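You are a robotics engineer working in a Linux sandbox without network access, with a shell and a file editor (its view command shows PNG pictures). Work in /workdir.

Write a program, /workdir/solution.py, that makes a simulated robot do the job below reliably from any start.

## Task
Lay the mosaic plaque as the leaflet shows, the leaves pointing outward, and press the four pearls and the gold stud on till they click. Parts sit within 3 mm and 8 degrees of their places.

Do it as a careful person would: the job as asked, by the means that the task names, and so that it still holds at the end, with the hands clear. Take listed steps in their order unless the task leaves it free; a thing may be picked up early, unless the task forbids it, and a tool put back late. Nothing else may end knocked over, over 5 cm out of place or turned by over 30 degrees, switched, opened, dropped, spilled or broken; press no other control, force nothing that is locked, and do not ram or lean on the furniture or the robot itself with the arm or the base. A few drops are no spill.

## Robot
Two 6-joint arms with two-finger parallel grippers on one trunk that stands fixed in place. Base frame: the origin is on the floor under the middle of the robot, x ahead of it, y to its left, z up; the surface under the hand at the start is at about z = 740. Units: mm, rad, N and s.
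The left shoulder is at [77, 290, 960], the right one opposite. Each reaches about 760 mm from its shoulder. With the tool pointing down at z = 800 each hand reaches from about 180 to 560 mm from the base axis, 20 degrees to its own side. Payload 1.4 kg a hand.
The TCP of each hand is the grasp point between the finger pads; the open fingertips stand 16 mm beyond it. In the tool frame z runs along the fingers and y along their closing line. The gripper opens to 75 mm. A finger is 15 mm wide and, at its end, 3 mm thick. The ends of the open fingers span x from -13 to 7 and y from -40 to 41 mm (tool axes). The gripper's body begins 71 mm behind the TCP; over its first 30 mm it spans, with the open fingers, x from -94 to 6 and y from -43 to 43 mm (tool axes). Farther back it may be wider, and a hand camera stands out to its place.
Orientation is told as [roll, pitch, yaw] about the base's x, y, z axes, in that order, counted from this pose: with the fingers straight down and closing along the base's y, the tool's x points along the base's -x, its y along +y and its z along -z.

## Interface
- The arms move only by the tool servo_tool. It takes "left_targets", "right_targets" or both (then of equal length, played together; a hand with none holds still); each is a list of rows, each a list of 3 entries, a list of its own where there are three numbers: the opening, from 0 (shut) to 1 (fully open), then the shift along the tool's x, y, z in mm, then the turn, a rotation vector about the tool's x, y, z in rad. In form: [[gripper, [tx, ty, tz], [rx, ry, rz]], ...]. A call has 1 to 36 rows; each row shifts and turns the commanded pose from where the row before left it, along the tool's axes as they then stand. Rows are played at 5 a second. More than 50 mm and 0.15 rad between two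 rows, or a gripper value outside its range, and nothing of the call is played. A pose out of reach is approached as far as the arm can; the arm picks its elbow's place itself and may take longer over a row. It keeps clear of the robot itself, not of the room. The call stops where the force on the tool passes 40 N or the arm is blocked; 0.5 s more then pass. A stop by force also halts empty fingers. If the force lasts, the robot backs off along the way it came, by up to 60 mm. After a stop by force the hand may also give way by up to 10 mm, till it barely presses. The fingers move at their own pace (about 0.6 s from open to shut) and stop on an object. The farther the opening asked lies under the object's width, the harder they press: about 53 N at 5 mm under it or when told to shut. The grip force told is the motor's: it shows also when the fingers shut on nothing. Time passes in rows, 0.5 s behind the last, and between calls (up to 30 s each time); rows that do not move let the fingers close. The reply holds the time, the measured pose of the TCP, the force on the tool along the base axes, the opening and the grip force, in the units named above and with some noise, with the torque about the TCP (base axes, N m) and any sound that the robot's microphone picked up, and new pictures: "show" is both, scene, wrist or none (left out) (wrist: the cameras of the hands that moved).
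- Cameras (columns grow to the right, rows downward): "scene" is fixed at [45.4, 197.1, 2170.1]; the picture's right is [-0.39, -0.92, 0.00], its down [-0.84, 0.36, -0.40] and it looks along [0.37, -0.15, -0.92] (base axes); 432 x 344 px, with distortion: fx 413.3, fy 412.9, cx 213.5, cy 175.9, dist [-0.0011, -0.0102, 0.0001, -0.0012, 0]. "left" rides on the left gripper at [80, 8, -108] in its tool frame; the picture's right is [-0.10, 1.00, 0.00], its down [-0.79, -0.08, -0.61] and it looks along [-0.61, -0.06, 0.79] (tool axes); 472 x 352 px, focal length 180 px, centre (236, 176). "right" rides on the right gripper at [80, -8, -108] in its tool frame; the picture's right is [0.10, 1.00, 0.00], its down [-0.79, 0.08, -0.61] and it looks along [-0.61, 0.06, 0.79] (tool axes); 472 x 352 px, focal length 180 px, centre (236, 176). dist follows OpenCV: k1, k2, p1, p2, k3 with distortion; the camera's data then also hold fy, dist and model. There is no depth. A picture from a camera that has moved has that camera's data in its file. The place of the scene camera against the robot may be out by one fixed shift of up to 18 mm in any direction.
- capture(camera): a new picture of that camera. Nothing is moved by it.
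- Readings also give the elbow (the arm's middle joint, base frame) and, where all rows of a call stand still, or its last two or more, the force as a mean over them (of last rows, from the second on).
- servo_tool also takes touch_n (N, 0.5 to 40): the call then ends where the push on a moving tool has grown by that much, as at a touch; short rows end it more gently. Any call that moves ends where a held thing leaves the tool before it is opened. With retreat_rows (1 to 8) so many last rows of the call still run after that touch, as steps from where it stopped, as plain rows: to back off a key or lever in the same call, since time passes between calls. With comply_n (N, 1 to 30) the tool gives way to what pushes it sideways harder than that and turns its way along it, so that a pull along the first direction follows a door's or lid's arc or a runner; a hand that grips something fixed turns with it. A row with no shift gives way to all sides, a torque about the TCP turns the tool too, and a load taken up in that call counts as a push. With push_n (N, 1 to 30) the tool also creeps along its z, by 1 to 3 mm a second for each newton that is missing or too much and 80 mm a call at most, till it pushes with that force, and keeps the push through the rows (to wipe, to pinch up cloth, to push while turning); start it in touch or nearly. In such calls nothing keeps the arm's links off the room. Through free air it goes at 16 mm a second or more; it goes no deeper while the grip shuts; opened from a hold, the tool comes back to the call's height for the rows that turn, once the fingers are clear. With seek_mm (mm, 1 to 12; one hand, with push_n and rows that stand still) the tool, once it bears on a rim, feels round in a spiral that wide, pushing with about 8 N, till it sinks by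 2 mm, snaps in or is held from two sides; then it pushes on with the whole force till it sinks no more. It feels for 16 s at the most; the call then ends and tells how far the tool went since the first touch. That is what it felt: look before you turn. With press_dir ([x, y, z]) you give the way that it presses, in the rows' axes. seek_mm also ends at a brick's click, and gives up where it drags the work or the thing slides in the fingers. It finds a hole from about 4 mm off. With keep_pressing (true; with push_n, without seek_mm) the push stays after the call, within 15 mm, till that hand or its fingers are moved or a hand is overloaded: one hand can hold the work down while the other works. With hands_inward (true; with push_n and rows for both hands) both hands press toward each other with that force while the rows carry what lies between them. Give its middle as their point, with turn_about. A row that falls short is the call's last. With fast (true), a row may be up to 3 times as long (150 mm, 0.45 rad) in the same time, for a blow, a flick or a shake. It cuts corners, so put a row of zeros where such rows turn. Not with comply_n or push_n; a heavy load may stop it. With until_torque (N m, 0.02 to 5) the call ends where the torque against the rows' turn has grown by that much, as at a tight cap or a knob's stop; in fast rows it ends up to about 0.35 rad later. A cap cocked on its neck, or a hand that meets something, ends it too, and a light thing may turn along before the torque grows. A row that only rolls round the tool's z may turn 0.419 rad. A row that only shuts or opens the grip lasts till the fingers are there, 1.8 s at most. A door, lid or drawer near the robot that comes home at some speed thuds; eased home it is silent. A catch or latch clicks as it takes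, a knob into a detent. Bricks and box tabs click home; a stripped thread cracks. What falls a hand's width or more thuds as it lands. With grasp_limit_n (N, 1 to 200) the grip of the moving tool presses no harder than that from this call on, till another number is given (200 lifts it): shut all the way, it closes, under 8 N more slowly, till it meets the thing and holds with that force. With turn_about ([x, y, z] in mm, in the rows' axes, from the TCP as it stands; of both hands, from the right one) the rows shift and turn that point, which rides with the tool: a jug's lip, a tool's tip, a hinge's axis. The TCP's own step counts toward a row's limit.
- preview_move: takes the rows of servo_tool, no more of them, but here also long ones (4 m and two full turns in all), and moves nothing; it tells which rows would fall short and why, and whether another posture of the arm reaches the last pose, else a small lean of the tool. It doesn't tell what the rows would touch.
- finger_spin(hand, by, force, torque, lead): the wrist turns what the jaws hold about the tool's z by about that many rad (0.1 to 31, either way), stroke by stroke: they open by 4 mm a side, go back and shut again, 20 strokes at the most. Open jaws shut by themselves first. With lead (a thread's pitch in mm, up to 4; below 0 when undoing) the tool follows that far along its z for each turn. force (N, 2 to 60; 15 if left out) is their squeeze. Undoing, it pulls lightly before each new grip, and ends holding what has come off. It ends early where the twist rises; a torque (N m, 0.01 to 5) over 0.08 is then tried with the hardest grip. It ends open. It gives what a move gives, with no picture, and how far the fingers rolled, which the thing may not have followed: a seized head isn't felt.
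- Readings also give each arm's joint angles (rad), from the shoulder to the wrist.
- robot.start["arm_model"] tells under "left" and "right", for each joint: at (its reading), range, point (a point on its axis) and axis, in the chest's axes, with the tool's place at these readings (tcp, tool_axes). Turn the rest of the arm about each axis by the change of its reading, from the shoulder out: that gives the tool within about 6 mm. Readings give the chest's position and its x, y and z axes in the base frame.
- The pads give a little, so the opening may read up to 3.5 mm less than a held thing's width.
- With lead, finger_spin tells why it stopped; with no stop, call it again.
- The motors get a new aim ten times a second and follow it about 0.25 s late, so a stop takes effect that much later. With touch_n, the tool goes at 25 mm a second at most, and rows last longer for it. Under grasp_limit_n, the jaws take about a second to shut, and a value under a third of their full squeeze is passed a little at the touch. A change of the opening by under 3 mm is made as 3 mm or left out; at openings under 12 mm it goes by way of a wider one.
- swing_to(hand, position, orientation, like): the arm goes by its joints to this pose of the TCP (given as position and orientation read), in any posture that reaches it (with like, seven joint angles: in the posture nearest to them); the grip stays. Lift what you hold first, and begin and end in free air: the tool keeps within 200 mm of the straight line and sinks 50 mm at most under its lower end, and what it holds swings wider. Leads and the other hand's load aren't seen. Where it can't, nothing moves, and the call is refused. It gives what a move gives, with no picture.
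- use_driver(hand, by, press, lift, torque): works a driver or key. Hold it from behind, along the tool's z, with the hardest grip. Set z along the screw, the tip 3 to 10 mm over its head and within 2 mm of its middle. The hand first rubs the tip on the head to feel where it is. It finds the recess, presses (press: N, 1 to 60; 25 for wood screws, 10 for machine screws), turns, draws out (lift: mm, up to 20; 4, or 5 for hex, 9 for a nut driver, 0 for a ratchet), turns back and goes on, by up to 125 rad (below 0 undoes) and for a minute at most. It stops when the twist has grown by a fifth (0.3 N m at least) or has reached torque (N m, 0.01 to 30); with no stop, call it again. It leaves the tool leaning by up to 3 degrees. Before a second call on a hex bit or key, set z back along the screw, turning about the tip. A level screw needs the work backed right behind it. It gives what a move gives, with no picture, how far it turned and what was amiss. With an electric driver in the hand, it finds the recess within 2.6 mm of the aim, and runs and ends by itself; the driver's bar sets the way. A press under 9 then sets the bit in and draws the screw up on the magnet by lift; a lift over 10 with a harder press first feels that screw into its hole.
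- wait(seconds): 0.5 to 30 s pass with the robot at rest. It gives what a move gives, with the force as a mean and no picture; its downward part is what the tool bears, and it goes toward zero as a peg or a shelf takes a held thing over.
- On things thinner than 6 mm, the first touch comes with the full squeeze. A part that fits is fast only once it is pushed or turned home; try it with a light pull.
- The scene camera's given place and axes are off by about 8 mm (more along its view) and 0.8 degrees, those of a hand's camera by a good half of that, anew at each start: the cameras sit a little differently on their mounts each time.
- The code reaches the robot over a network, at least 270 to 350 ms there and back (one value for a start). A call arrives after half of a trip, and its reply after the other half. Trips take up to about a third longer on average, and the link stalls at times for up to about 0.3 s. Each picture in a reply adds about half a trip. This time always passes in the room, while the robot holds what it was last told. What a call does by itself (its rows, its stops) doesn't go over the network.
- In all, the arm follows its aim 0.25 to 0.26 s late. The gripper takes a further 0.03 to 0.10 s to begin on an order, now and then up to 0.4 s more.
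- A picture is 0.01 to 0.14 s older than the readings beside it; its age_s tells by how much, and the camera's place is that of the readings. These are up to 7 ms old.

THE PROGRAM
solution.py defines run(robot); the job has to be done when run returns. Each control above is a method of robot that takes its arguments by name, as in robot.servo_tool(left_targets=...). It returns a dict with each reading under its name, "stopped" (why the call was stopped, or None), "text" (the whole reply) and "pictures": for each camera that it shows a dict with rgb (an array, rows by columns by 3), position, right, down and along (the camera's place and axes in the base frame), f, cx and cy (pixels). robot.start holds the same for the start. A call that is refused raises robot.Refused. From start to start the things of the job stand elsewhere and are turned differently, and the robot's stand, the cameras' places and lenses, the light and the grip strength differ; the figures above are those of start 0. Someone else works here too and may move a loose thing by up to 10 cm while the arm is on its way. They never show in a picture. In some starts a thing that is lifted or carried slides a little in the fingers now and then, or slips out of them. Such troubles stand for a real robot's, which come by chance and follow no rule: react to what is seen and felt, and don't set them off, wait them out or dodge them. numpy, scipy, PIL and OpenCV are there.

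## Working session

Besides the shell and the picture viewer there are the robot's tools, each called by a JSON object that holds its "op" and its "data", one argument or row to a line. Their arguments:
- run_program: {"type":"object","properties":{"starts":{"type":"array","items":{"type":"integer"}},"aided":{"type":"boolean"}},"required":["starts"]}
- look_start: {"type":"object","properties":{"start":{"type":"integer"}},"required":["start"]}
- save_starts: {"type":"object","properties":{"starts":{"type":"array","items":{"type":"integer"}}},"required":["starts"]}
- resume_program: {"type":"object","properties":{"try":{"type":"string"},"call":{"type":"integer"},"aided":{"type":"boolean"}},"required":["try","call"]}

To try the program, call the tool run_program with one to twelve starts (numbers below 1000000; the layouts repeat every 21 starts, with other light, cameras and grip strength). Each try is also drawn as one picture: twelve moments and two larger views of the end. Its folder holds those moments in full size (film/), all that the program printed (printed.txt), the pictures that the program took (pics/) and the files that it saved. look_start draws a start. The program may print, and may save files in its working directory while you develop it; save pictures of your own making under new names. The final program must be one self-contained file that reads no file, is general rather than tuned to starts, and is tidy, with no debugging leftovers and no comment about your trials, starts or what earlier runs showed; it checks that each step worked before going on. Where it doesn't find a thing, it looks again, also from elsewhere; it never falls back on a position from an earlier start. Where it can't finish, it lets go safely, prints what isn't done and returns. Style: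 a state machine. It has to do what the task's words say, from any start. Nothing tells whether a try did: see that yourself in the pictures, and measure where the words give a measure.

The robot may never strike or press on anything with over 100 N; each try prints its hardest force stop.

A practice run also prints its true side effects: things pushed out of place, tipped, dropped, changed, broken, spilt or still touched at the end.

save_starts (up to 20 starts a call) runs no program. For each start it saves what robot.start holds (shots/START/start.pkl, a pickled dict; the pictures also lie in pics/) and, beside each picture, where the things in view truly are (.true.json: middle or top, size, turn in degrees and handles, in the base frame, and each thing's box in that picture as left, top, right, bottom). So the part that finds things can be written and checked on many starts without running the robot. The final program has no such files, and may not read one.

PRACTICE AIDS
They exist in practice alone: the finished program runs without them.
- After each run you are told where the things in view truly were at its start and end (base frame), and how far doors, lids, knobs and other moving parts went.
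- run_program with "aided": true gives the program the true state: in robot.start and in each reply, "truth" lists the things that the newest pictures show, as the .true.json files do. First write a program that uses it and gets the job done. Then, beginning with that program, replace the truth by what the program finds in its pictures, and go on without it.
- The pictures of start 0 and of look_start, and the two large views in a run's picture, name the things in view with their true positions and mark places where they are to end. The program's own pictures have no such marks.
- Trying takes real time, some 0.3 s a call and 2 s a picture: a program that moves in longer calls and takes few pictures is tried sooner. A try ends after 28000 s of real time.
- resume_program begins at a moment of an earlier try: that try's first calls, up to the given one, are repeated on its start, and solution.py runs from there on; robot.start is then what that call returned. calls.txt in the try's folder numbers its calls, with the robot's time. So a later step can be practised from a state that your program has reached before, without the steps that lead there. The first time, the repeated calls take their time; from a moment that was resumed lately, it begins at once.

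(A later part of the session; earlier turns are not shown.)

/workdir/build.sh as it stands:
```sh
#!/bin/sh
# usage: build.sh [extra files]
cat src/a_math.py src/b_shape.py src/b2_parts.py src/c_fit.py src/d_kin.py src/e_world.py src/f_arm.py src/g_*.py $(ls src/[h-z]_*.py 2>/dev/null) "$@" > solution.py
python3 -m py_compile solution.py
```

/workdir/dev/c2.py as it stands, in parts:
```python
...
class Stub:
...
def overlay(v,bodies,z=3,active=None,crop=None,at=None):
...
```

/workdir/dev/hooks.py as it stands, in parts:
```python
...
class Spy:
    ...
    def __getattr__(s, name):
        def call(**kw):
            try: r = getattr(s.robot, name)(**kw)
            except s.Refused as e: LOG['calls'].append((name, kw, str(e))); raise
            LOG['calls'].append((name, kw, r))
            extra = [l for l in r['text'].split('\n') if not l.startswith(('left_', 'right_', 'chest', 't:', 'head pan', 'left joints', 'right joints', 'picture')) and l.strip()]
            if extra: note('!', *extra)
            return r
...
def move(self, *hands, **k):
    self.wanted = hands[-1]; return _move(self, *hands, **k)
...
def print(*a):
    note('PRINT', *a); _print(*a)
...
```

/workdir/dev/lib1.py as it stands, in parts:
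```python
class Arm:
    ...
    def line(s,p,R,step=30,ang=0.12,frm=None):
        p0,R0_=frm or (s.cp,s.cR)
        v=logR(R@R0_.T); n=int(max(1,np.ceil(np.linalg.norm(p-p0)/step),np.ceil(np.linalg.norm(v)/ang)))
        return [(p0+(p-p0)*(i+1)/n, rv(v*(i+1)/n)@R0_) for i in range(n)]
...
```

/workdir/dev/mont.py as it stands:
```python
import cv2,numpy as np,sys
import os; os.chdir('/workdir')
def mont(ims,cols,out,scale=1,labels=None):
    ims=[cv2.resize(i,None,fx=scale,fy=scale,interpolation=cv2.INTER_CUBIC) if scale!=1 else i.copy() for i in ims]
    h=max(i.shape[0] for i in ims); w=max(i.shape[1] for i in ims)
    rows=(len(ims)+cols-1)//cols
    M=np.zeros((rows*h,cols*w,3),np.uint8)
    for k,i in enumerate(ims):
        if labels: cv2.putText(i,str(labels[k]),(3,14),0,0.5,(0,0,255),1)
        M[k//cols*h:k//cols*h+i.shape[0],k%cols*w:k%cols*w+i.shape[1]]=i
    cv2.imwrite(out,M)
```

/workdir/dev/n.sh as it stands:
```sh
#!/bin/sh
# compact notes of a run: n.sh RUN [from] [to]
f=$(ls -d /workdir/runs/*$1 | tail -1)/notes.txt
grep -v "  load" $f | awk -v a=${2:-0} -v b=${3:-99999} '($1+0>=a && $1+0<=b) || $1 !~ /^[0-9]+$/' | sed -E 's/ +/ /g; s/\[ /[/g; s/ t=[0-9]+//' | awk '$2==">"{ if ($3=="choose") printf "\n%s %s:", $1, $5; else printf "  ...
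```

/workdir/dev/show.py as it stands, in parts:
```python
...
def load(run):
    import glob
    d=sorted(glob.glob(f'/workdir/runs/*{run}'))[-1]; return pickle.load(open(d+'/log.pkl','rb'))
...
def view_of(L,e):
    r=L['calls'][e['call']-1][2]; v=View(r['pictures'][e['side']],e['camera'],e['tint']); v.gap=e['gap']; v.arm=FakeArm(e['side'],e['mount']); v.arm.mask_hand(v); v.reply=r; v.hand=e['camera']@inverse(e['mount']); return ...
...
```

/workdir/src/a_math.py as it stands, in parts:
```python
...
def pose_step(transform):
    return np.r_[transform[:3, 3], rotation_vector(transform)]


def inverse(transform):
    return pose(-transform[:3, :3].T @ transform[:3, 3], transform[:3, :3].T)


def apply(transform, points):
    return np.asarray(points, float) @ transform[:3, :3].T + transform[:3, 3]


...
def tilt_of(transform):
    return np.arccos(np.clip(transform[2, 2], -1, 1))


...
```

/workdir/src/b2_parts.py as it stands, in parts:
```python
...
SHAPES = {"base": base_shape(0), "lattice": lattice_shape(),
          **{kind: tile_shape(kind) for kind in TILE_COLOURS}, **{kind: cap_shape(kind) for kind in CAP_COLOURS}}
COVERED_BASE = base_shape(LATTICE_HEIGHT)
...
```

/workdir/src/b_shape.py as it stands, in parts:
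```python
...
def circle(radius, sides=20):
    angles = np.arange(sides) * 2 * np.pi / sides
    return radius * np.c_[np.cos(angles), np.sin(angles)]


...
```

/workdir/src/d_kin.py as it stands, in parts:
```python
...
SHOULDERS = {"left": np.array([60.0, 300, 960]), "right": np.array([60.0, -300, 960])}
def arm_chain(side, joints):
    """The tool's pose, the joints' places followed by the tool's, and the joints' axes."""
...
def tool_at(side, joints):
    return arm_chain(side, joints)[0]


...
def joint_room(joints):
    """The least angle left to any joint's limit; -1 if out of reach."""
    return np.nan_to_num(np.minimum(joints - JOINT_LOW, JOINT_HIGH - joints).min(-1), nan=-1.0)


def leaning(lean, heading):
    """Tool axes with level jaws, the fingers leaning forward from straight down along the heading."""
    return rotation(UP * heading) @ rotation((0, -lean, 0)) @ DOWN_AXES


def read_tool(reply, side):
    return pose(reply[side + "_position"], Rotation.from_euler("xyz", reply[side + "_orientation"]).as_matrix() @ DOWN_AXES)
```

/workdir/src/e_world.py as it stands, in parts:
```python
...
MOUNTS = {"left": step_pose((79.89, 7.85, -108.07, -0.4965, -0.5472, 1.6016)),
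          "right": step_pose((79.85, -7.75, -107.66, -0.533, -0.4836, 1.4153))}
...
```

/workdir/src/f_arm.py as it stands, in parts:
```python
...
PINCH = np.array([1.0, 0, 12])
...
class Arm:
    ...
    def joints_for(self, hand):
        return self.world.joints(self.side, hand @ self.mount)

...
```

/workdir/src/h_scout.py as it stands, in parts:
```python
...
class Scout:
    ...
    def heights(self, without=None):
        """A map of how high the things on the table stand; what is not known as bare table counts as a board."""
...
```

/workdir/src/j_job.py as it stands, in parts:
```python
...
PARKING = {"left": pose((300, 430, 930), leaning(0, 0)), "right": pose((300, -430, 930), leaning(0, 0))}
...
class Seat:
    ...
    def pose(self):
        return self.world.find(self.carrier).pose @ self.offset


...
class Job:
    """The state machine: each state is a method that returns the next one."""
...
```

View /workdir/runs/021_start5/film.png

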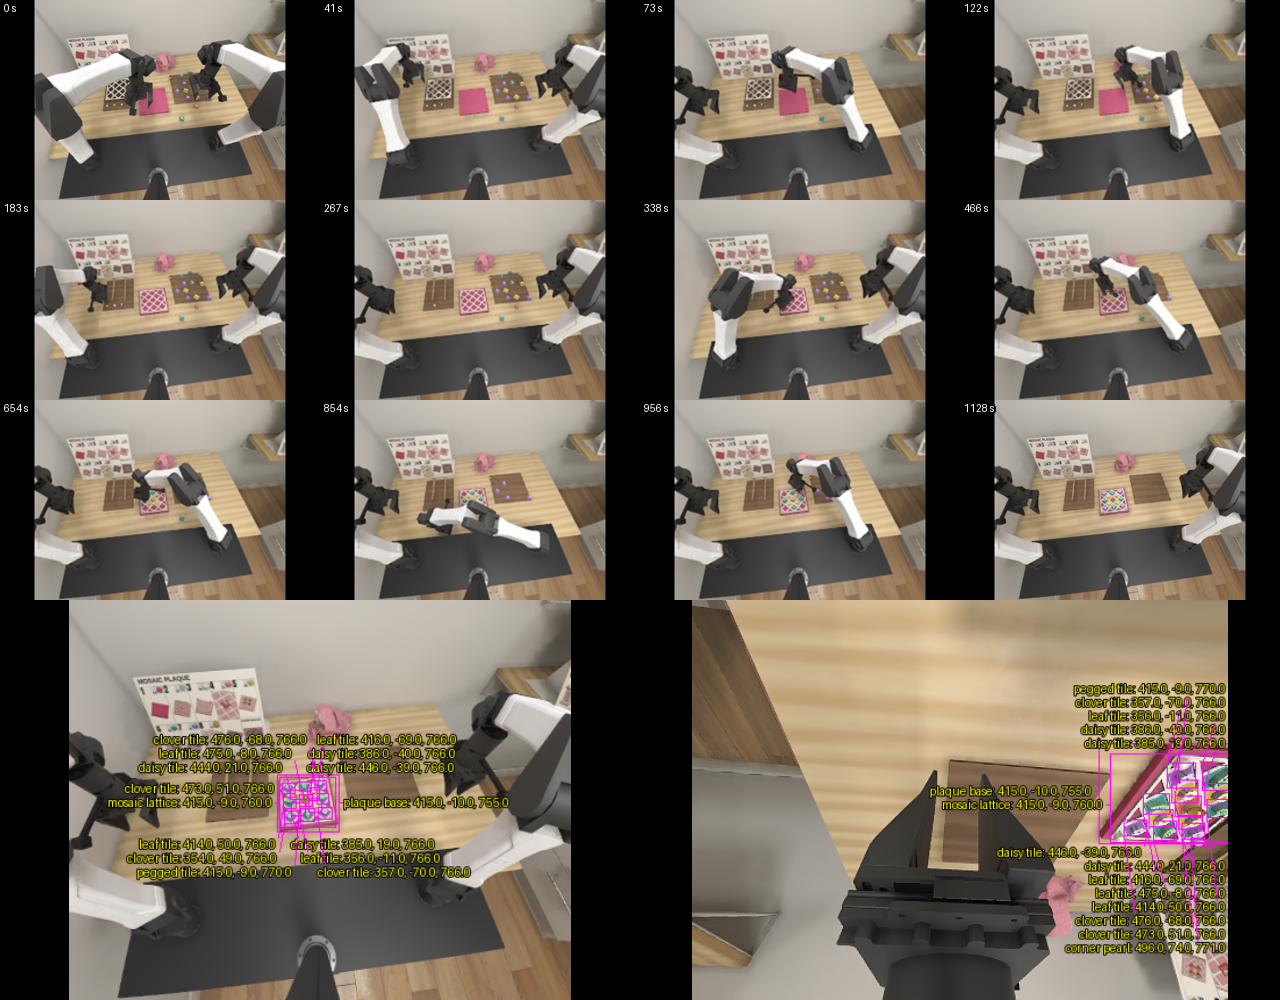

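```bash
cd /workdir && W=420 dev/n.sh 021_start5
```

```text
 calibr>0
26 None: approa<27 grasp<28 carry<30 insert<31 {33 lower 0 [-0.1 1. 4.1 0.1]} releas<33
34 lattice: approa<34 grasp<35 carry<37 insert<38 {40 lower 0 [0.3 -0.1 0.8 -0.2]} press<40 {41 ! heard: snap} releas<42
43 pearl: approa<43 grasp<44 carry<46 insert<47 {49 lower 0 [0.1 -0.6 0.9 -0.2]} press<49 {51 ! heard: snap} releas<52
53 pearl: approa>54 grasp>56 carry>58 insert>59 {61 lower 0 [0. -0.1 1.6 -0.1]} press>61 {63 ! heard: snap} releas>64
65 pearl: approa<66 grasp<67 carry<69 insert<70 {72 lower 0 [0.7 -0.4 1.5 0. ]} press<72 {74 ! heard: snap} releas<75
76 pearl: approa>77 grasp>78 carry>80 insert>81 {82 lower 0 [-0.1 -0.1 -1. -0.1]} releas>82 {83 sits pe 1 98/98 z0.1 t1}
83 pegged: approa>83 grasp>84 carry>86 insert>87 {88 lower 0 [-0. 0.2 -0.8 -0.1]} releas>88 {89 sits da 1 91/89 z0.7 t1}
89 daisy: approa>89 grasp>90 carry>92 insert>94 {95 lower 0 [0.1 0.2 -0.8 0. ]} releas>95 {96 sits da 1 90/94 z0.1 t1}
96 daisy: approa>96 grasp>97 carry>99 insert>101 {102 lower 0 [-0.3 -0.2 -0.3 -0. ]} releas>102 {103 sits da 1 91/82 z0.4 t1}
103 daisy: approa>103 grasp>104 carry>107 insert>109 {110 lower 0 [-0.6 1.2 3.8 -0.3]} {114 lower 1 [-1.2 1.1 3.7 0.3]} {117 lower 2 [-0.8 0.6 4.2 -1.1]} {121 lower 3 [0.7 0.7 -0.4 -0.1]} releas>121 {122 sits da 1 82/80 z1.5 t1}
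122 daisy: approa>122 grasp>123 carry>125 insert>126 {127 lower 0 [-1. 0.2 -1.3 -0. ]} releas>127 {128 sits le 1 94/93 z-0.3 t1}
128 leaf: approa>128 grasp>129 carry>131 insert>133 {134 lower 0 [-0. 0.6 -0.8 -0.2]} releas>134 {135 sits le 1 92/91 z-0.6 t2}
135 leaf: approa<136 grasp<138 carry<141 insert<142 {144 lower 0 [0.1 -0.5 -1.4 -0. ]} releas<144 {145 sits le 1 88/88 z-1.1 t1}
145 leaf: approa>146 grasp>147 carry>149 set_do>149 {152 ! right hand out of reach, approached as far as the arm can: row 4 (row 4: the arm would meet the robot's body; short by 6.0 mm and 0.017 rad)} {152 PRINT set_down: the right arm stopped: out of reach} recove>152 carry>154 set_do>154 {156 ! right hand out of reach, approached as far as the arm can: row 4 (row 4: the arm would meet the robot's body; short by 6.0
177 leaf: find_d>177
178 leaf: approa>179 grasp>181 {182 ! right hand out of reach, approached as far as the arm can: row 5 (row 5: the arm would meet the robot's body; short by 3.0 mm and 0.0 rad)} {182 PRINT grasp: the right arm stopped: out of reach} recove>182 {184 ! right hand out of reach, approached as far as the arm can: row 5 (row 5: the arm would meet the robot's body; short by 6.0 mm and 0.017 rad)} {184 PRINT recover: the rig
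188 leaf: approa>188 {189 ! stops so far: 1} grasp>189 {190 ! stops so far: 1} {191 ! stops so far: 1} {192 ! stops so far: 1} carry>192 {193 ! stops so far: 1} {194 ! stops so far: 1} insert>194 {195 ! stops so far: 1} {196 ! stops so far: 1} {196 lower 0 [1.2 1.7 3.3 0.2]} {197 ! stops so far: 1} {198 ! stops so far: 1} {199 ! stops so far: 1} {200 ! stops so far: 1} {200 lower 1 [0.4 -0.3 0.6 0.8]} releas>200 {201
201 leaf: approa>201 {202 ! stops so far: 1} grasp>202 {203 ! stops so far: 1} {204 ! stops so far: 1} carry>204 {205 ! stops so far: 1} insert>205 {206 ! stops so far: 1} {206 lower 0 [-0.3 0.6 -0.7 -0.3]} releas>206 {207 ! stops so far: 1} {207 sits cl 1 90/91 z-1.6 t0}
207 clover: approa>207 {208 ! stops so far: 1} grasp>208 {209 ! stops so far: 1} {210 ! stops so far: 1} carry>210 {211 ! stops so far: 1} insert>211 {212 ! stops so far: 1} {212 lower 0 [0.6 -1.1 -0.6 -0.1]} releas>212 {213 ! stops so far: 1} {213 sits cl 1 87/86 z-1.3 t1}
213 clover: approa>213 {214 ! stops so far: 1} grasp>214 {215 ! stops so far: 1} {216 ! stops so far: 1} carry>216 {217 ! stops so far: 1} insert>217 {218 ! stops so far: 1} {218 lower 0 [1. 0.7 -0.9 0.1]} releas>218 {219 ! stops so far: 1} {219 sits cl 1 93/91 z-1.5 t0}
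219 clover: approa>219 {220 ! stops so far: 1} grasp>220 {221 ! stops so far: 1} {222 ! stops so far: 1} carry>222 {223 ! stops so far: 1} {224 ! stops so far: 1} insert>224 {225 ! stops so far: 1} {225 lower 0 [-0.6 -0.2 -0.1 -0.2]} releas>225 {226 ! stops so far: 1} {226 sits cl 1 91/91 z-0.5 t1}
226 clover: inspec>226 {227 ! stops so far: 1} {227 sits pe 1 95/93 z-0.5 t1} {227 sits da 1 83/77 z1.6 t1} {227 sits da 1 83/83 z1.0 t1} {227 sits da 1 92/90 z0.7 t0} {227 sits da 1 76/87 z2.9 t1} {227 sits le 1 86/85 z1.0 t1} {227 sits le 1 82/82 z0.3 t3} {227 sits le 1 96/96 z-0.0 t1} {227 sits le 1 93/92 z-0.1 t1} {227 sits cl 1 89/85 z-1.3 t1} {227 sits cl 1 95/95 z-1.9 t1} {227 sits cl 1 94/90 z-1.9 t0} {228 ! 
228 stud: approa>228 {229 ! stops so far: 1} grasp>229 {230 ! stops so far: 1} {231 ! stops so far: 1} carry>231 {232 ! stops so far: 1} insert>232 {233 ! stops so far: 1} {234 ! stops so far: 1} {235 ! stops so far: 1} {235 lower 0 [-0.2 0. 1.2 -0.1]} press>235 {236 ! heard: snap stops so far: 1} {237 ! stops so far: 1} releas>237 {238 ! stops so far: 1}
238 stud: finish>238 {239 ! stops so far: 1} {239 PRINT The plaque is laid.} {239 PRINT calls 239 views 163 cpu 86}
```

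```bash
cd /workdir && sed -i "s/'picture')) and/'picture', 'stops so far')) and/" dev/hooks.py && sed -i 's#grep -v "  load" $f#grep -v "  load\\|! stops so far" $f#; s#s/ t=\[0-9\]+//#s/ t=[0-9]+//; s/hand out of reach, approached as far as the arm can: row [0-9]+ //; s/; the commanded pose is now the measured one//; s/ stops so far: [0-9]+//#' dev/n.sh && W=900 dev/n.sh 021_start2 | head -24; cd dev; cat > t47.py <<'E'
from show import *
import re
for run in ('021_start2','021_start5'):
    L=load(run)
    for i,(n,kw,r) in enumerate(L['calls']):
        if isinstance(r,dict) and "body" in r['text']:
            side='left' if 'left_targets' in kw else 'right'
            T=read_tool(r,side); q=joints_for(side,T); _,pts,_=arm_chain(side,q)
            print(run[-1],i+1,side,'tcp',T[:3,3].round(),'elbow',pts[2].round(),'w1',pts[3].round(),'w2',pts[4].round(),'q',q)
E
python3 t47.py
```

```text
 calibr>0
26 None: approa<27 grasp<28 carry<30 insert<31 {34 lower 0 [-0.5 -0.7 0.9 -0. ]} releas<34
35 lattice: approa<35 grasp<36 carry<38 insert<39 {41 lower 0 [0.2 0.9 1.5 -0. ]} press<41 {42 ! heard: snap} releas<43
44 pearl: approa<44 grasp<45 carry<47 insert<48 {51 lower 0 [1.1 -0.3 6.1 0.1]} {54 lower 1 [0.5 -0.6 6.8 0.7]} {57 lower 2 [-0.1 -0.1 1.4 -0.9]} press<57 {58 ! heard: snap} releas<59
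60 pearl: approa<60 grasp<61 carry<63 insert<64 {66 lower 0 [0.7 0.1 1.2 0.1]} press<66 {68 ! heard: snap} releas<69
70 pearl: approa<70 grasp<71 carry<75 insert<76 {79 lower 0 [0.4 -2. 4.1 0.1]} {82 lower 1 [0.1 -1.3 9.6 0.8]} {85 lower 2 [-0.4 -2.9 5.6 -0.7]} {88 lower 3 [1. -1.6 9.4 0.2]} {91 lower 4 [-1. -1.8 10.1 0.1]} {92 PRINT insert: the pearl does not go in} recove<92 carry<94 insert<95 {96 ! stopped in row 8 (left hand): the held thing left the tool} {96 PRINT insert: the left arm stopped: stopped in row 8 (left hand): the held thing left the tool} recove<96
99 pearl: find_d<99
102 pearl: approa<102 grasp<104 {107 PRINT grasp: the hand does not get to the pearl} recove<107
109 pearl: search<109
112 pearl: search>112
113 pearl: search>113
115 pearl: search<115
116 pearl: search<116
118 pearl: search>118
120 pearl: search<120
122 pearl: search<122
123 pearl: search<123
124 pearl: search<124
126 pearl: search>126
128 pearl: approa>129
131 pearl: approa>131 {132 ! right (row 18: the arm would meet the robot's body; short by 4.0 mm and 0.017 rad)} {132 PRINT approach: the right arm stopped: out of reach} recove>132
134 pearl: approa>134 grasp>135 {138 PRINT grasp: list.remove(x): x not in list} recove>138
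140 pearl: search>140
143 pearl: search<143
2 132 right tcp [262. 203. 810.] elbow [ 136. -101. 1140.] w1 [ 217.  113. 1034.] w2 [227. 141. 966.] q [ 1.21  0.82 -0.15  0.49  0.2  -1.62]
2 168 right tcp [267. 204. 767.] elbow [ 135.  -55. 1077.] w1 [ 206.  175. 1002.] w2 [209. 185. 928.] q [ 1.27  1.11 -0.57  0.89 -0.05 -1.85]
2 170 right tcp [266. 204. 769.] elbow [ 135.  -54. 1077.] w1 [ 205.  177. 1003.] w2 [208. 186. 929.] q [ 1.28  1.11 -0.58  0.9  -0.05 -1.84]
2 172 right tcp [266. 203. 792.] elbow [ 133.  -59. 1085.] w1 [ 205.  176. 1026.] w2 [208. 186. 953.] q [ 1.28  1.08 -0.6   0.96 -0.05 -1.85]
2 191 right tcp [241. 186. 796.] elbow [ 145. -100. 1135.] w1 [ 234.  110. 1027.] w2 [248. 141. 961.] q [ 1.17  0.85 -0.16  0.42  0.04  0.39]
2 212 right tcp [266. 202. 812.] elbow [ 137.  -60. 1086.] w1 [ 214.  177. 1049.] w2 [217. 187. 976.] q [ 1.26  1.07 -0.69  1.05  0.01 -1.73]
5 152 right tcp [291. 158. 784.] elbow [ 165.  -67. 1078.] w1 [ 267.  159. 1028.] w2 [267. 160. 954.] q [ 1.15  1.11 -0.67  1.12 -0.39  1.72]
5 156 right tcp [290. 159. 783.] elbow [ 165.  -66. 1076.] w1 [ 266.  160. 1027.] w2 [266. 161. 953.] q [ 1.15  1.11 -0.68  1.13 -0.38  1.72]
5 160 right tcp [293. 156. 781.] elbow [ 167.  -66. 1076.] w1 [ 269.  159. 1026.] w2 [270. 159. 952.] q [ 1.14  1.12 -0.67  1.13 -0.38  1.72]
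5 164 right tcp [291. 158. 781.] elbow [ 169.  -64. 1070.] w1 [ 274.  161. 1026.] w2 [274. 161. 952.] q [ 1.14  1.14 -0.73  1.17 -0.36  1.72]
5 168 right tcp [291. 158. 781.] elbow [ 170.  -63. 1069.] w1 [ 274.  162. 1026.] w2 [274. 161. 952.] q [ 1.14  1.15 -0.74  1.17 -0.36  1.72]
5 172 right tcp [289. 158. 781.] elbow [ 171.  -65. 1071.] w1 [ 276.  159. 1026.] w2 [276. 159. 952.] q [ 1.13  1.14 -0.72  1.16 -0.33  1.71]
5 182 right tcp [280. 161. 768.] elbow [ 135.  -52. 1073.] w1 [204. 178. 996.] w2 [205. 181. 922.] q [ 1.28  1.13 -0.58  0.98 -0.21 -1.47]
5 184 right tcp [280. 161. 792.] elbow [ 134.  -55. 1079.] w1 [ 205.  179. 1020.] w2 [206. 182. 946.] q [ 1.28  1.1  -0.62  1.06 -0.21 -1.47]
5 186 right tcp [279. 160. 819.] elbow [ 133.  -60. 1088.] w1 [ 206.  178. 1048.] w2 [207. 180. 974.] q [ 1.27  1.06 -0.66  1.13 -0.19 -1.48]
```

```bash
cd /workdir/dev && awk '$1>=70 && $1<=97' ../runs/021_start2/notes.txt | grep load | sed -E 's/ +/ /g' | tr '\n' ';' ; python3 show.py 021_start2 71:103 3.5 250
```

```text
75 load 0.46/12 [-0.95 -1.64 -0.17 -1.43 0.76 -0.21];76 load 0.75/36 [-6.36 -4.9 -0.07 -8.76 9.63 -4.44];77 load 0.58/32 [-11.67 -8.52 -2.17 -9.1 8.04 -4.36];78 load 0.60/32 [-7. -5.29 0.71 -7.88 6.94 -4.35];80 load 0.46/22 [-6.87 -5.21 1.55 -8.04 8. -2.79];81 load 0.51/29 [-7.15 -5.58 2.47 -9.54 7.01 -4.13];83 load 0.56/29 [-7.08 -5.19 2.34 -8.59 7.83 -3.76];84 load 0.55/27 [-7.2 -5.2 2.16 -8.2 8.08 -3.16];86 load 0.63/33 [-7. -5.23 2.53 -8.44 7.77 -2.76];87 load 0.53/27 [-7.18 -5.32 2.66 -8.52 8.19 -2.63];89 load 0.57/30 [-7.27 -5.28 2.72 -8.42 8.61 -2.59];90 load 0.56/30 [-7.28 -5.35 2.73 -8.68 8.42 -2.68];92 load 0.59/30 [-7.34 -5.47 2.88 -8.39 8.18 -2.67];94 load 0.68/34 [-7.37 -5.73 2.45 -8.64 8.24 -2.62];95 load 0.54/27 [-7.12 -5.41 2.38 -7.93 8.01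 -2.68];
```

View /workdir/v/a.png

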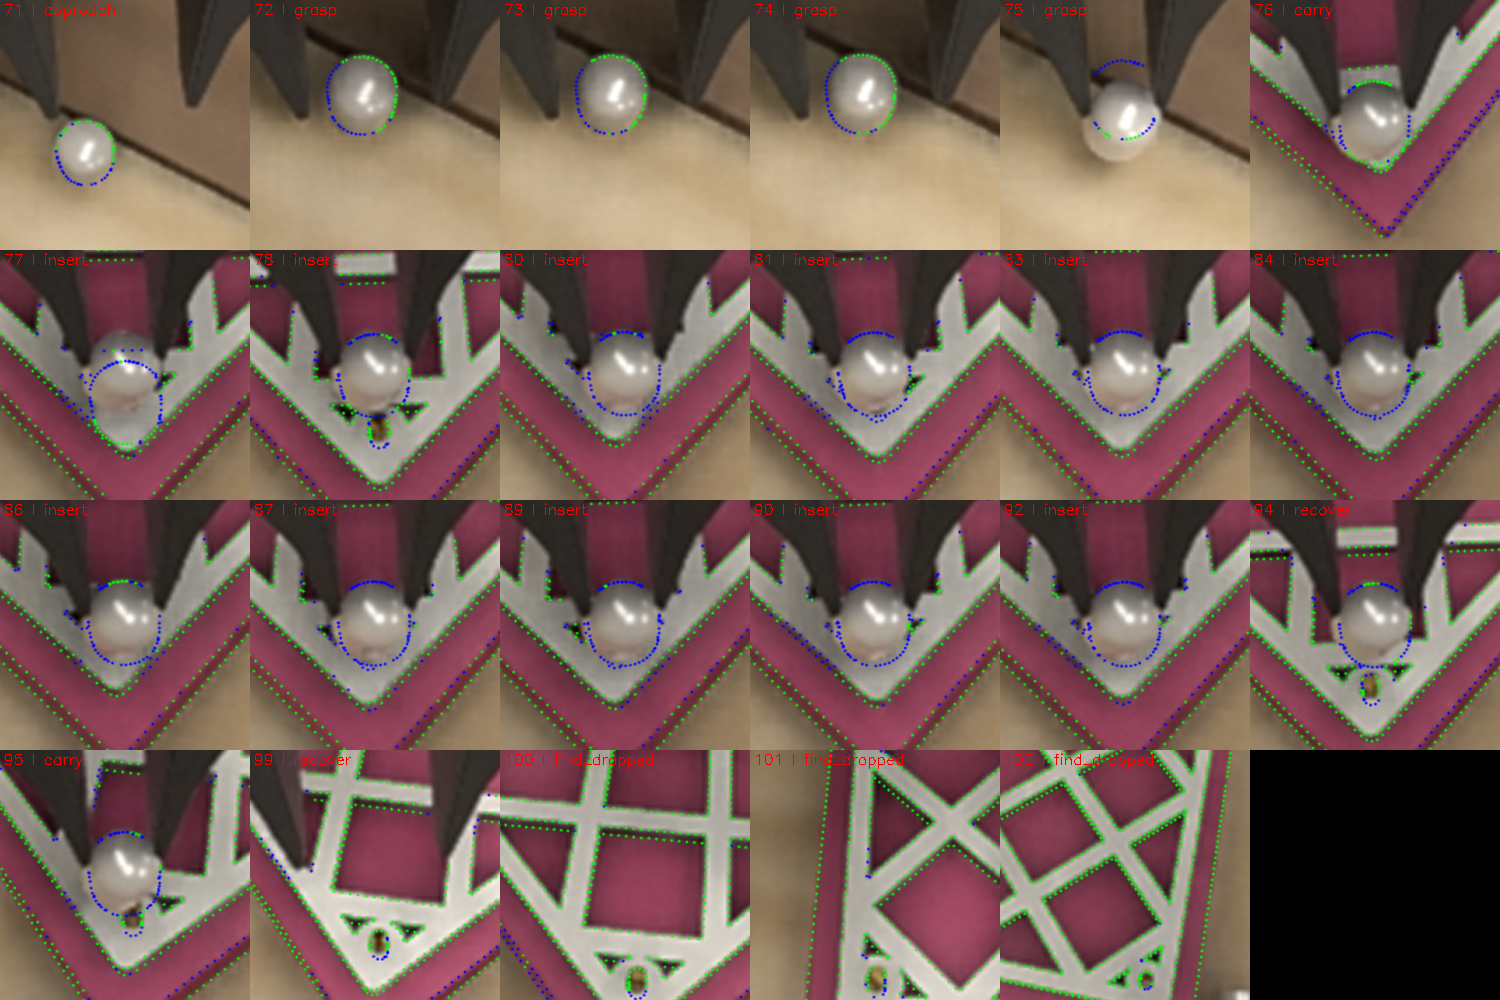

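```bash
cd /workdir/dev && cat > t48.py <<'E'
from show import *
L=load('021_start2')
for e in L['views']:
    if e['call'] in (36,37,38,45,46,47,61,62,63,70,71,72,73,74,75):
        v=view_of(L,e); H=v.hand; p=apply(H,PINCH)
        ps=[(P,f) for k,P,f in e['parts'] if k=='pearl' and np.linalg.norm(P[:3,3]-p)<70]
        print(e['call'],e['state'][:4],'pinch',p.round(1),'lean %.0f'%np.degrees(np.arccos(-H[2,2])),'gap',e['gap'],v.reply['left_ft_force'],[(P[:3,3].round(1),round(57*tilt_of(P)),f) for P,f in ps], e['load'] and (e['load'][1][:3,3].round(1)))
for e in L['views']:
    for k,P,f in e['parts']:
        if k=='pearl' and f and np.linalg.norm(P[:2,3]-ps0)<15 if (ps0:=np.array([0,0])) is None else False: pass
ims=[]
for e in L['views']:
    if e['call'] in (71,72,74,75): ims.append(overlay(view_of(L,e),[],9,crop=400,at=apply(view_of(L,e).hand,[4,0,18 if e['call']>71 else 56])))
mont(ims,4,'v/a.png',1)
E
python3 t48.py
```

```text
36 appr pinch [419.3 457.2 796.4] lean 8 gap 29.4 [-1.1, 0.3, 0.0] [(array([419.7, 457.7, 748.6]), 0, True), (array([399.8, 420.6, 748.3]), 1, True)] None
37 gras pinch [419.9 456.9 758.5] lean 8 gap 29.4 [-0.2, 0.5, 0.3] [(array([418.8, 457.8, 748.8]), 0, True), (array([399. , 420.1, 748.5]), 2, True)] None
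38 gras pinch [419.  456.3 777.4] lean 8 gap 14.5 [-0.2, 0.4, -1.0] [(array([398.9, 420.1, 748.5]), 2, True)] [ 2.2 -0.1 21.4]
45 appr pinch [399.9 366.  796.9] lean 0 gap 28.3 [-1.0, -0.4, 0.2] [(array([399.5, 367.7, 748.2]), 0, True)] None
46 gras pinch [399.7 368.  755.7] lean 0 gap 28.3 [0.4, 0.8, -0.5] [(array([399. , 420.2, 748.6]), 2, True), (array([399.5, 367.7, 748.2]), 0, True), (array([358.8, 342.3, 734.1]), 2, True)] None
47 gras pinch [399.4 368.4 774.7] lean 0 gap 14.7 [0.6, 0.2, -0.3] [(array([399. , 420.2, 748.7]), 2, True), (array([359.4, 341.9, 734.4]), 7, True)] [ 1.2 -0.  19.4]
61 appr pinch [399.1 419.5 796.7] lean 2 gap 28.6 [-1.8, -0.2, 0.1] [(array([399.2, 420.3, 748.6]), 2, True)] None
62 gras pinch [399.7 420.3 755.2] lean 2 gap 28.6 [1.4, 0.8, -1.0] [(array([399.3, 420.3, 748.6]), 2, True)] None
63 gras pinch [398.2 419.5 773.6] lean 2 gap 14.7 [0.4, 0.4, -0.8] [] [ 0.1 -0.1 18.1]
70 rele pinch [334.6  43.5 811.4] lean 1 gap 28.6 [-3.6, 4.1, -0.6] [(array([335.8,  42.7, 763. ]), 0, False)] None
71 appr pinch [358.6 342.  789.1] lean 14 gap 28.6 [1.0, 0.6, -0.2] [(array([359.7, 341.8, 737.6]), 13, True)] None
72 gras pinch [358.1 342.2 751.7] lean 14 gap 28.6 [2.4, 0.2, -1.1] [(array([359.5, 342.1, 738.5]), 13, True)] None
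73 gras pinch [358.  341.9 751.7] lean 14 gap 28.6 [-1.3, -1.0, 1.1] [(array([359.3, 342.3, 738.8]), 13, True)] None
74 gras pinch [357.8 341.8 751.9] lean 13 gap 28.6 [-1.3, -0.2, 1.3] [(array([359.3, 342.3, 739. ]), 13, True)] None
75 gras pinch [355.9 342.  768.5] lean 13 gap 13.7 [0.1, 0.1, -0.8] [] [-0.2 -0.7 25. ]
```

View /workdir/v/a.png

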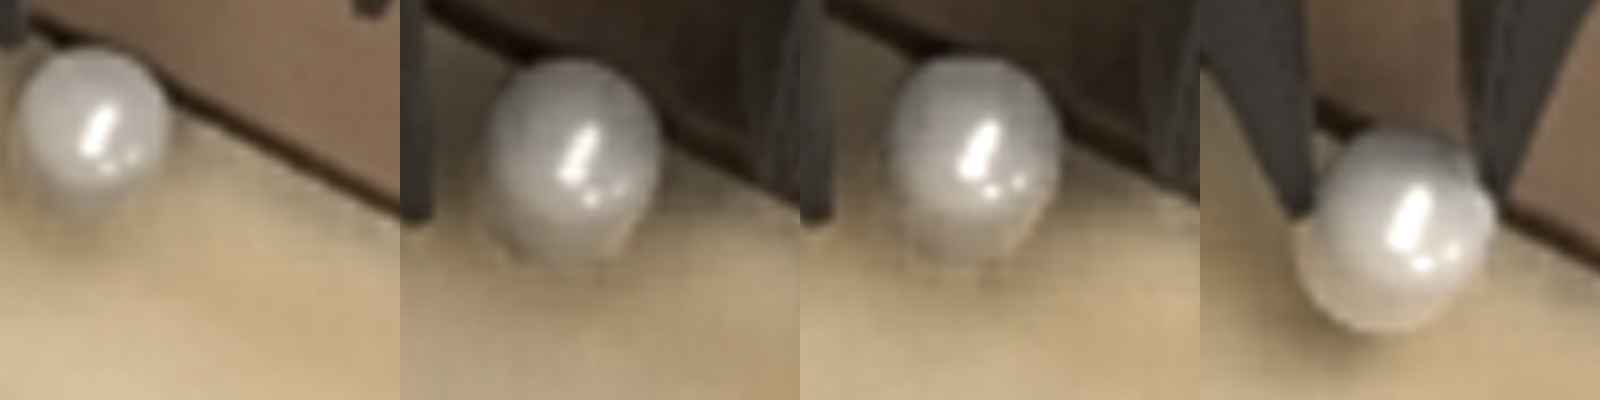

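```bash
cd /workdir/dev && cat >> show.py <<'E'
def job_at(L,call,state=None):
    import zlib,io,c2
    data=[s for s in L['states'] if s[0]==call and s[2] and state in (None,s[1])][-1][2]; st=L['calls'][call-1][2]
    class U(pickle.Unpickler):
        def persistent_load(s,k): return getattr(c2,k[6:]) if k.startswith('class ') else {'robot':Stub(st),'none':None,'covered':COVERED_BASE,'reply':st,**SHAPES}[k]
    return U(io.BytesIO(zlib.decompress(data))).load()
E
cat > t49.py <<'E'
from show import *
ims=[]
for run,call in (('021_start2',70),('021_start5',76)):
    L=load(run); J=job_at(L,call); H=J.scout.heights(); W=J.scout.woodness
    im=cv2.applyColorMap(np.clip((H-738)*9,0,255).astype(np.uint8),cv2.COLORMAP_VIRIDIS); im[(W==0)&(H==748)]=(60,60,60)
    ims.append(cv2.resize(im[30:330,60:610][::-1,::-1],None,fx=2.4,fy=2.4,interpolation=cv2.INTER_NEAREST)[:,:])
mont(ims,1,'v/a.png',.85)
E
python3 t49.py
```

```text
(no output)
```

View /workdir/v/a.png

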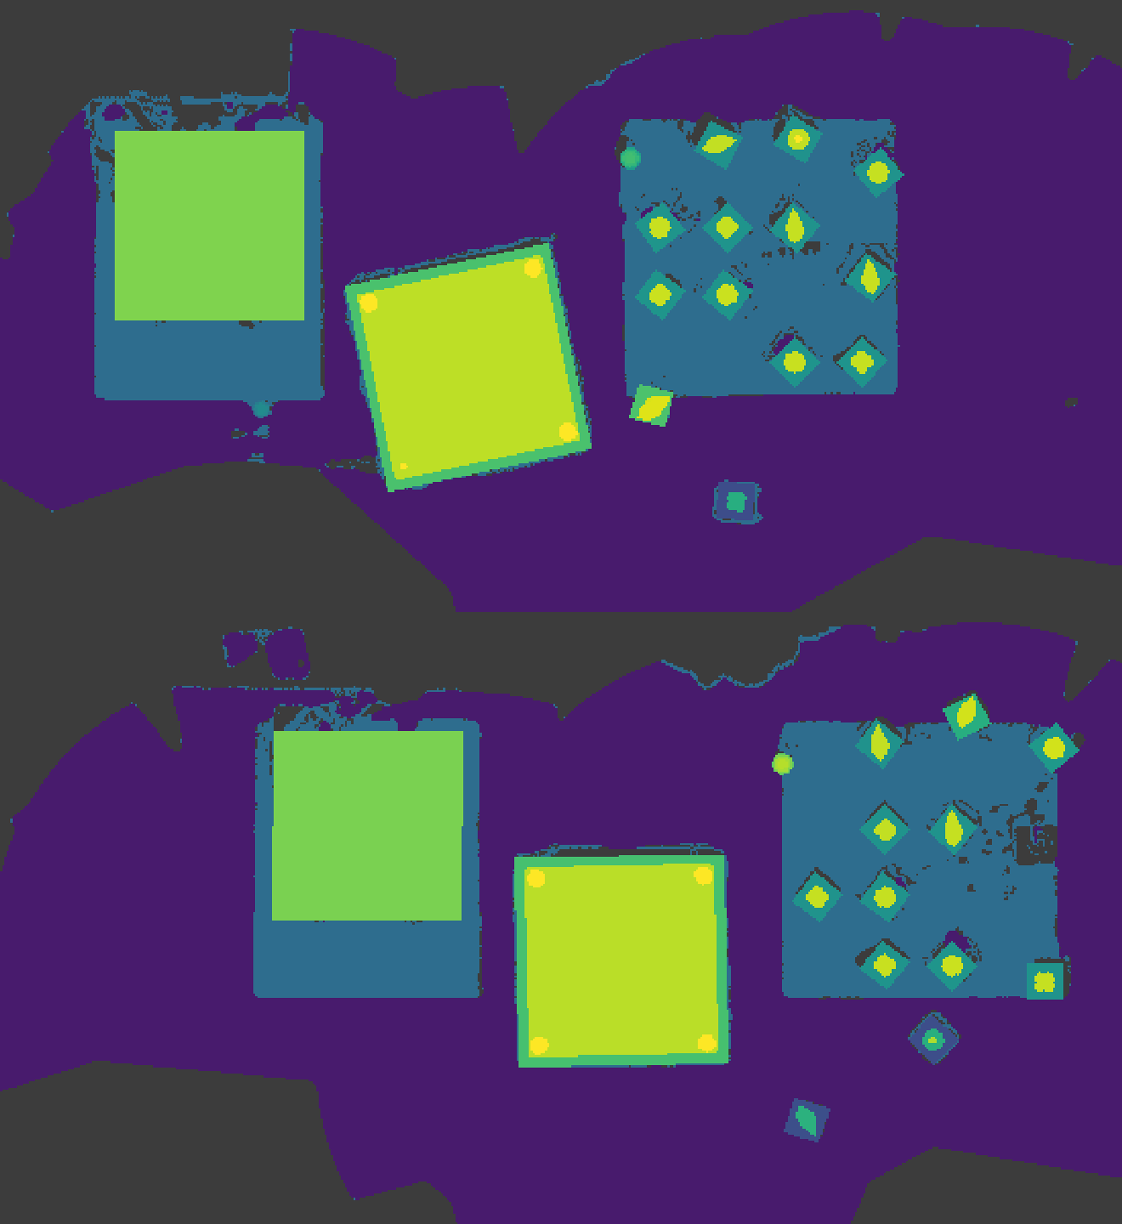

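```bash
cd /workdir && cat > exp/e12.py <<'E'
def run(robot):
    J=Job(robot); rng=np.random.default_rng(1); out=[]
    for side in ('left','right'):
        A=J.arms[side]; A.move(PARKING[side],settle=False)
    for side,n in (('right',330),('left',70)):
        A=J.arms[side]; s=1 if side=='right' else -1; T0=tool_at(side,A.aim); k=0
        while k<n:
            p=np.array([rng.uniform(170,480),s*rng.uniform(-200,330),rng.uniform(760,900)])
            b=np.arctan2(*(p-SHOULDERS[side])[1::-1]); T=pose(p,leaning(rng.uniform(-.45,.75),b+rng.uniform(-2,2)))
            q=joints_for(side,T)
            if joint_room(q)<.05 or q[2]<-1.1: continue
            _,pts,_=arm_chain(side,q); seg=np.concatenate([np.linspace(a,b,8) for a,b in zip(pts[1:],pts[2:])]); d=np.hypot(seg[:,0],seg[:,1]).min()
            if d>235 or d<110: continue
            st=pose_step(inverse(T0)@T); k+=1
            try: r=robot.preview_move(**{side+'_targets':[[1,st[:3].tolist(),st[3:].tolist()]]})
            except robot.Refused as e: r={'text':'refused '+str(e)}
            out.append((side,q,T,r['text']))
    pickle.dump(out,open('prev.pkl','wb'))
    import collections,re
    for t,c in collections.Counter(re.sub(r'[-0-9.]+','#',o[3])[:200] for o in out).most_common(6): print(c,t)
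E
./build.sh dev/hooks.py exp/e12.py
```

```text
(no output)
```

{"op": "run_program", "data": {
  "starts": [0]
}}

```text
start 0: the program ran to its end; ended at 153 s after 402 calls; force stops 0; side effects: none; picture: runs/022_start0/film.png
truly, at the start (base frame, mm): plaque base middle [494.0, 46.0, 755.0], turned -89.0 degrees; mosaic lattice middle [595.0, 290.0, 762.0], turned -90.0 degrees; daisy tile middle [419.0, -119.0, 754.0], turned 130.0 degrees; daisy tile middle [461.0, -283.0, 756.0], turned 0.0 degrees; daisy tile middle [704.0, -292.0, 753.0], turned 47.0 degrees; daisy tile middle [593.0, -151.0, 756.0], turned -7.0 degrees; leaf tile middle [286.0, -273.0, 748.0], turned 44.0 degrees; leaf tile middle [527.0, -349.0, 756.0], turned -92.0 degrees; leaf tile middle [593.0, -283.0, 756.0], turned -85.0 degrees; leaf tile middle [659.0, -217.0, 756.0], turned -95.0 degrees; clover tile middle [461.0, -217.0, 756.0], turned -84.0 degrees; clover tile middle [403.0, -364.0, 748.0], turned -62.0 degrees; clover tile middle [693.0, -106.0, 753.0], turned 46.0 degrees; clover tile middle [664.0, -390.0, 755.0], turned 114.0 degrees; pegged tile middle [527.0, -283.0, 760.0], turned -91.0 degrees; corner pearl middle [478.0, 376.0, 755.0], turned 25.0 degrees
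truly, at the end (base frame, mm): plaque base middle [494.0, 46.0, 755.0], turned -89.0 degrees; mosaic lattice middle [595.0, 290.0, 762.0], turned -90.0 degrees; daisy tile middle [419.0, -119.0, 754.0], turned 130.0 degrees; daisy tile middle [461.0, -283.0, 756.0], turned 0.0 degrees; daisy tile middle [704.0, -292.0, 753.0], turned 47.0 degrees; daisy tile middle [593.0, -151.0, 756.0], turned -7.0 degrees; leaf tile middle [286.0, -273.0, 748.0], turned 44.0 degrees; leaf tile middle [527.0, -349.0, 756.0], turned -92.0 degrees; leaf tile middle [593.0, -283.0, 756.0], turned -85.0 degrees; leaf tile middle [659.0, -217.0, 756.0], turned -95.0 degrees; clover tile middle [461.0, -217.0, 756.0], turned -84.0 degrees; clover tile middle [403.0, -364.0, 748.0], turned -62.0 degrees; clover tile middle [693.0, -106.0, 753.0], turned 46.0 degrees; clover tile middle [664.0, -390.0, 755.0], turned 114.0 degrees; pegged tile middle [527.0, -283.0, 760.0], turned -91.0 degrees; corner pearl middle [478.0, 376.0, 755.0], turned 25.0 degrees
268 every row is in reach
54 right hand would fall short: row # (row #: the arm would meet the robot's body; short by # mm and # rad; no clear posture reaches the last pose from here)
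52 right hand would fall short: row # (row #: the arm would meet the robot's body; short by # mm and # rad; no clear posture reaches the last pose from here; it does with the tool turned by [#, #, #] rad
13 left hand would fall short: row # (row #: the arm would meet the robot's body; short by # mm and # rad; no clear posture reaches the last pose from here; it does with the tool turned by [#, #, #] rad 
8 left hand would fall short: row # (row #: the arm would meet the robot's body; short by # mm and # rad; no clear posture reaches the last pose from here)
4 right hand would fall short: row # (row #: the arm would meet the robot's body; short by # mm and # rad; another posture of the arm reaches the last pose)
```

```bash
cd /workdir/dev && cat > t50.py <<'E'
from c2 import *
from scipy.optimize import minimize
O=pickle.load(open('/workdir/runs/022_start0/prev.pkl','rb'))
S=[];Y=[]
for side,q,T,t in O:
    _,p,_=arm_chain(side,q); seg=np.concatenate([np.linspace(a,b,10) for a,b in zip(p[1:],p[2:])]+[[apply(T,MOUNTS[side][:3,3])]*10])
    if side=='left': seg=seg*[1,-1,1]
    S.append(seg); Y.append('body' in t)
S=np.array(S);Y=np.array(Y); print(S.shape,Y.mean())
def marg(x):
    c=x[:2]; d=np.hypot(S[...,0]-c[0],S[...,1]-c[1]); r=np.repeat([x[2],x[3],x[4],x[4],x[5],x[6]],10); return (d-r)
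def loss(x): m=marg(x).min(1); return np.logaddexp(0,np.where(Y,m,-m)/4).sum()
r=minimize(loss,[0,0,170,170,170,170,170],method='Powell'); m=marg(r.x).min(1); print(r.x,r.fun,((m<0)!=Y).sum(),np.sort(m[Y])[-6:],np.sort(m[~Y])[:6])
im=np.full((900,900,3),255,np.uint8)
for s,y in zip(S,Y):
    if not y: cv2.polylines(im,[np.int32(np.c_[450-s[:50,1]*1.2,700-s[:50,0]*1.8])],False,(0,160,0),1)
for s,y,mm in zip(S,Y,marg(r.x)):
    if y: p=s[np.argmin(mm)]; cv2.circle(im,(int(450-p[1]*1.2),int(700-p[0]*1.8)),3,[(0,0,255),(255,0,0),(0,0,0),(0,0,0),(255,0,255),(0,200,200)][np.argmin(mm)//10],-1)
for x in (0,100,200): cv2.line(im,(0,int(700-x*1.8)),(900,int(700-x*1.8)),(150,150,150))
for y in (-100,0,100): cv2.line(im,(int(450-y*1.2),0),(int(450-y*1.2),900),(150,150,150))
cv2.imwrite('/workdir/v/a.png',im[150:750])
E
python3 t50.py
```

```text
(400, 60, 3) 0.3275
[-13.15 -44.66 117.86 152.28 215.61 217.39 113.26] 287.45683762424176 73 [22.76 23.29 27.53 38.54 39.35 43.68] [-84.58 -51.87 -40.84 -29.82 -28.44 -27.97]
```

View /workdir/v/a.png

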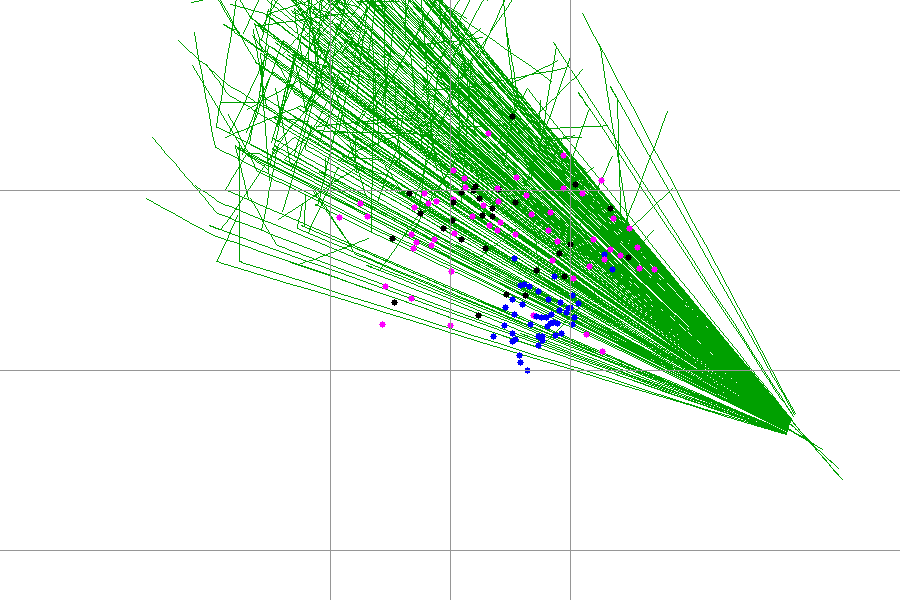

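```bash
cd /workdir/dev && cat > t51.py <<'E'
from c2 import *
O=pickle.load(open('/workdir/runs/022_start0/prev.pkl','rb'))
X=[];Y=[]
for side,q,T,t in O:
    _,p,_=arm_chain(side,q); c=apply(T,MOUNTS[side][:3,3]); g=apply(T,[-94,0,-85])
    m=np.array([1,-1,1]) if side=='left' else 1
    X.append(np.r_[q*([-1,1,1,1,-1,-1] if side=='left' else 1),p[2]*m,p[3]*m,p[4]*m,p[6]*m,c*m,g*m]); Y.append('body' in t)
X=np.array(X);Y=np.array(Y); N='q0 q1 q2 q3 q4 q5 ex ey ez w1x w1y w1z w2x w2y w2z tx ty tz cx cy cz gx gy gz'.split()
im=np.full((900,1500,3),255,np.uint8)
for k,(a,b) in enumerate((('q0','q1'),('q3','q5'),('w2y','w2x'),('ey','ez'),('q2','q3'),('cy','cx'))):
    A,B=X[:,N.index(a)],X[:,N.index(b)]; ox,oy=k%3*500,k//3*450
    for u,v,y in zip(A,B,Y): cv2.circle(im,(int(ox+20+460*(u-A.min())/np.ptp(A)),int(oy+430-400*(v-B.min())/np.ptp(B))),3,(0,0,255) if y else (0,160,0),-1)
    cv2.putText(im,'%s %.2f..%.2f  %s %.2f..%.2f'%(a,A.min(),A.max(),b,B.min(),B.max()),(ox+10,oy+18),0,.55,(0,0,0),1)
cv2.imwrite('/workdir/v/a.png',im)
E
python3 t51.py
```

```text
(no output)
```

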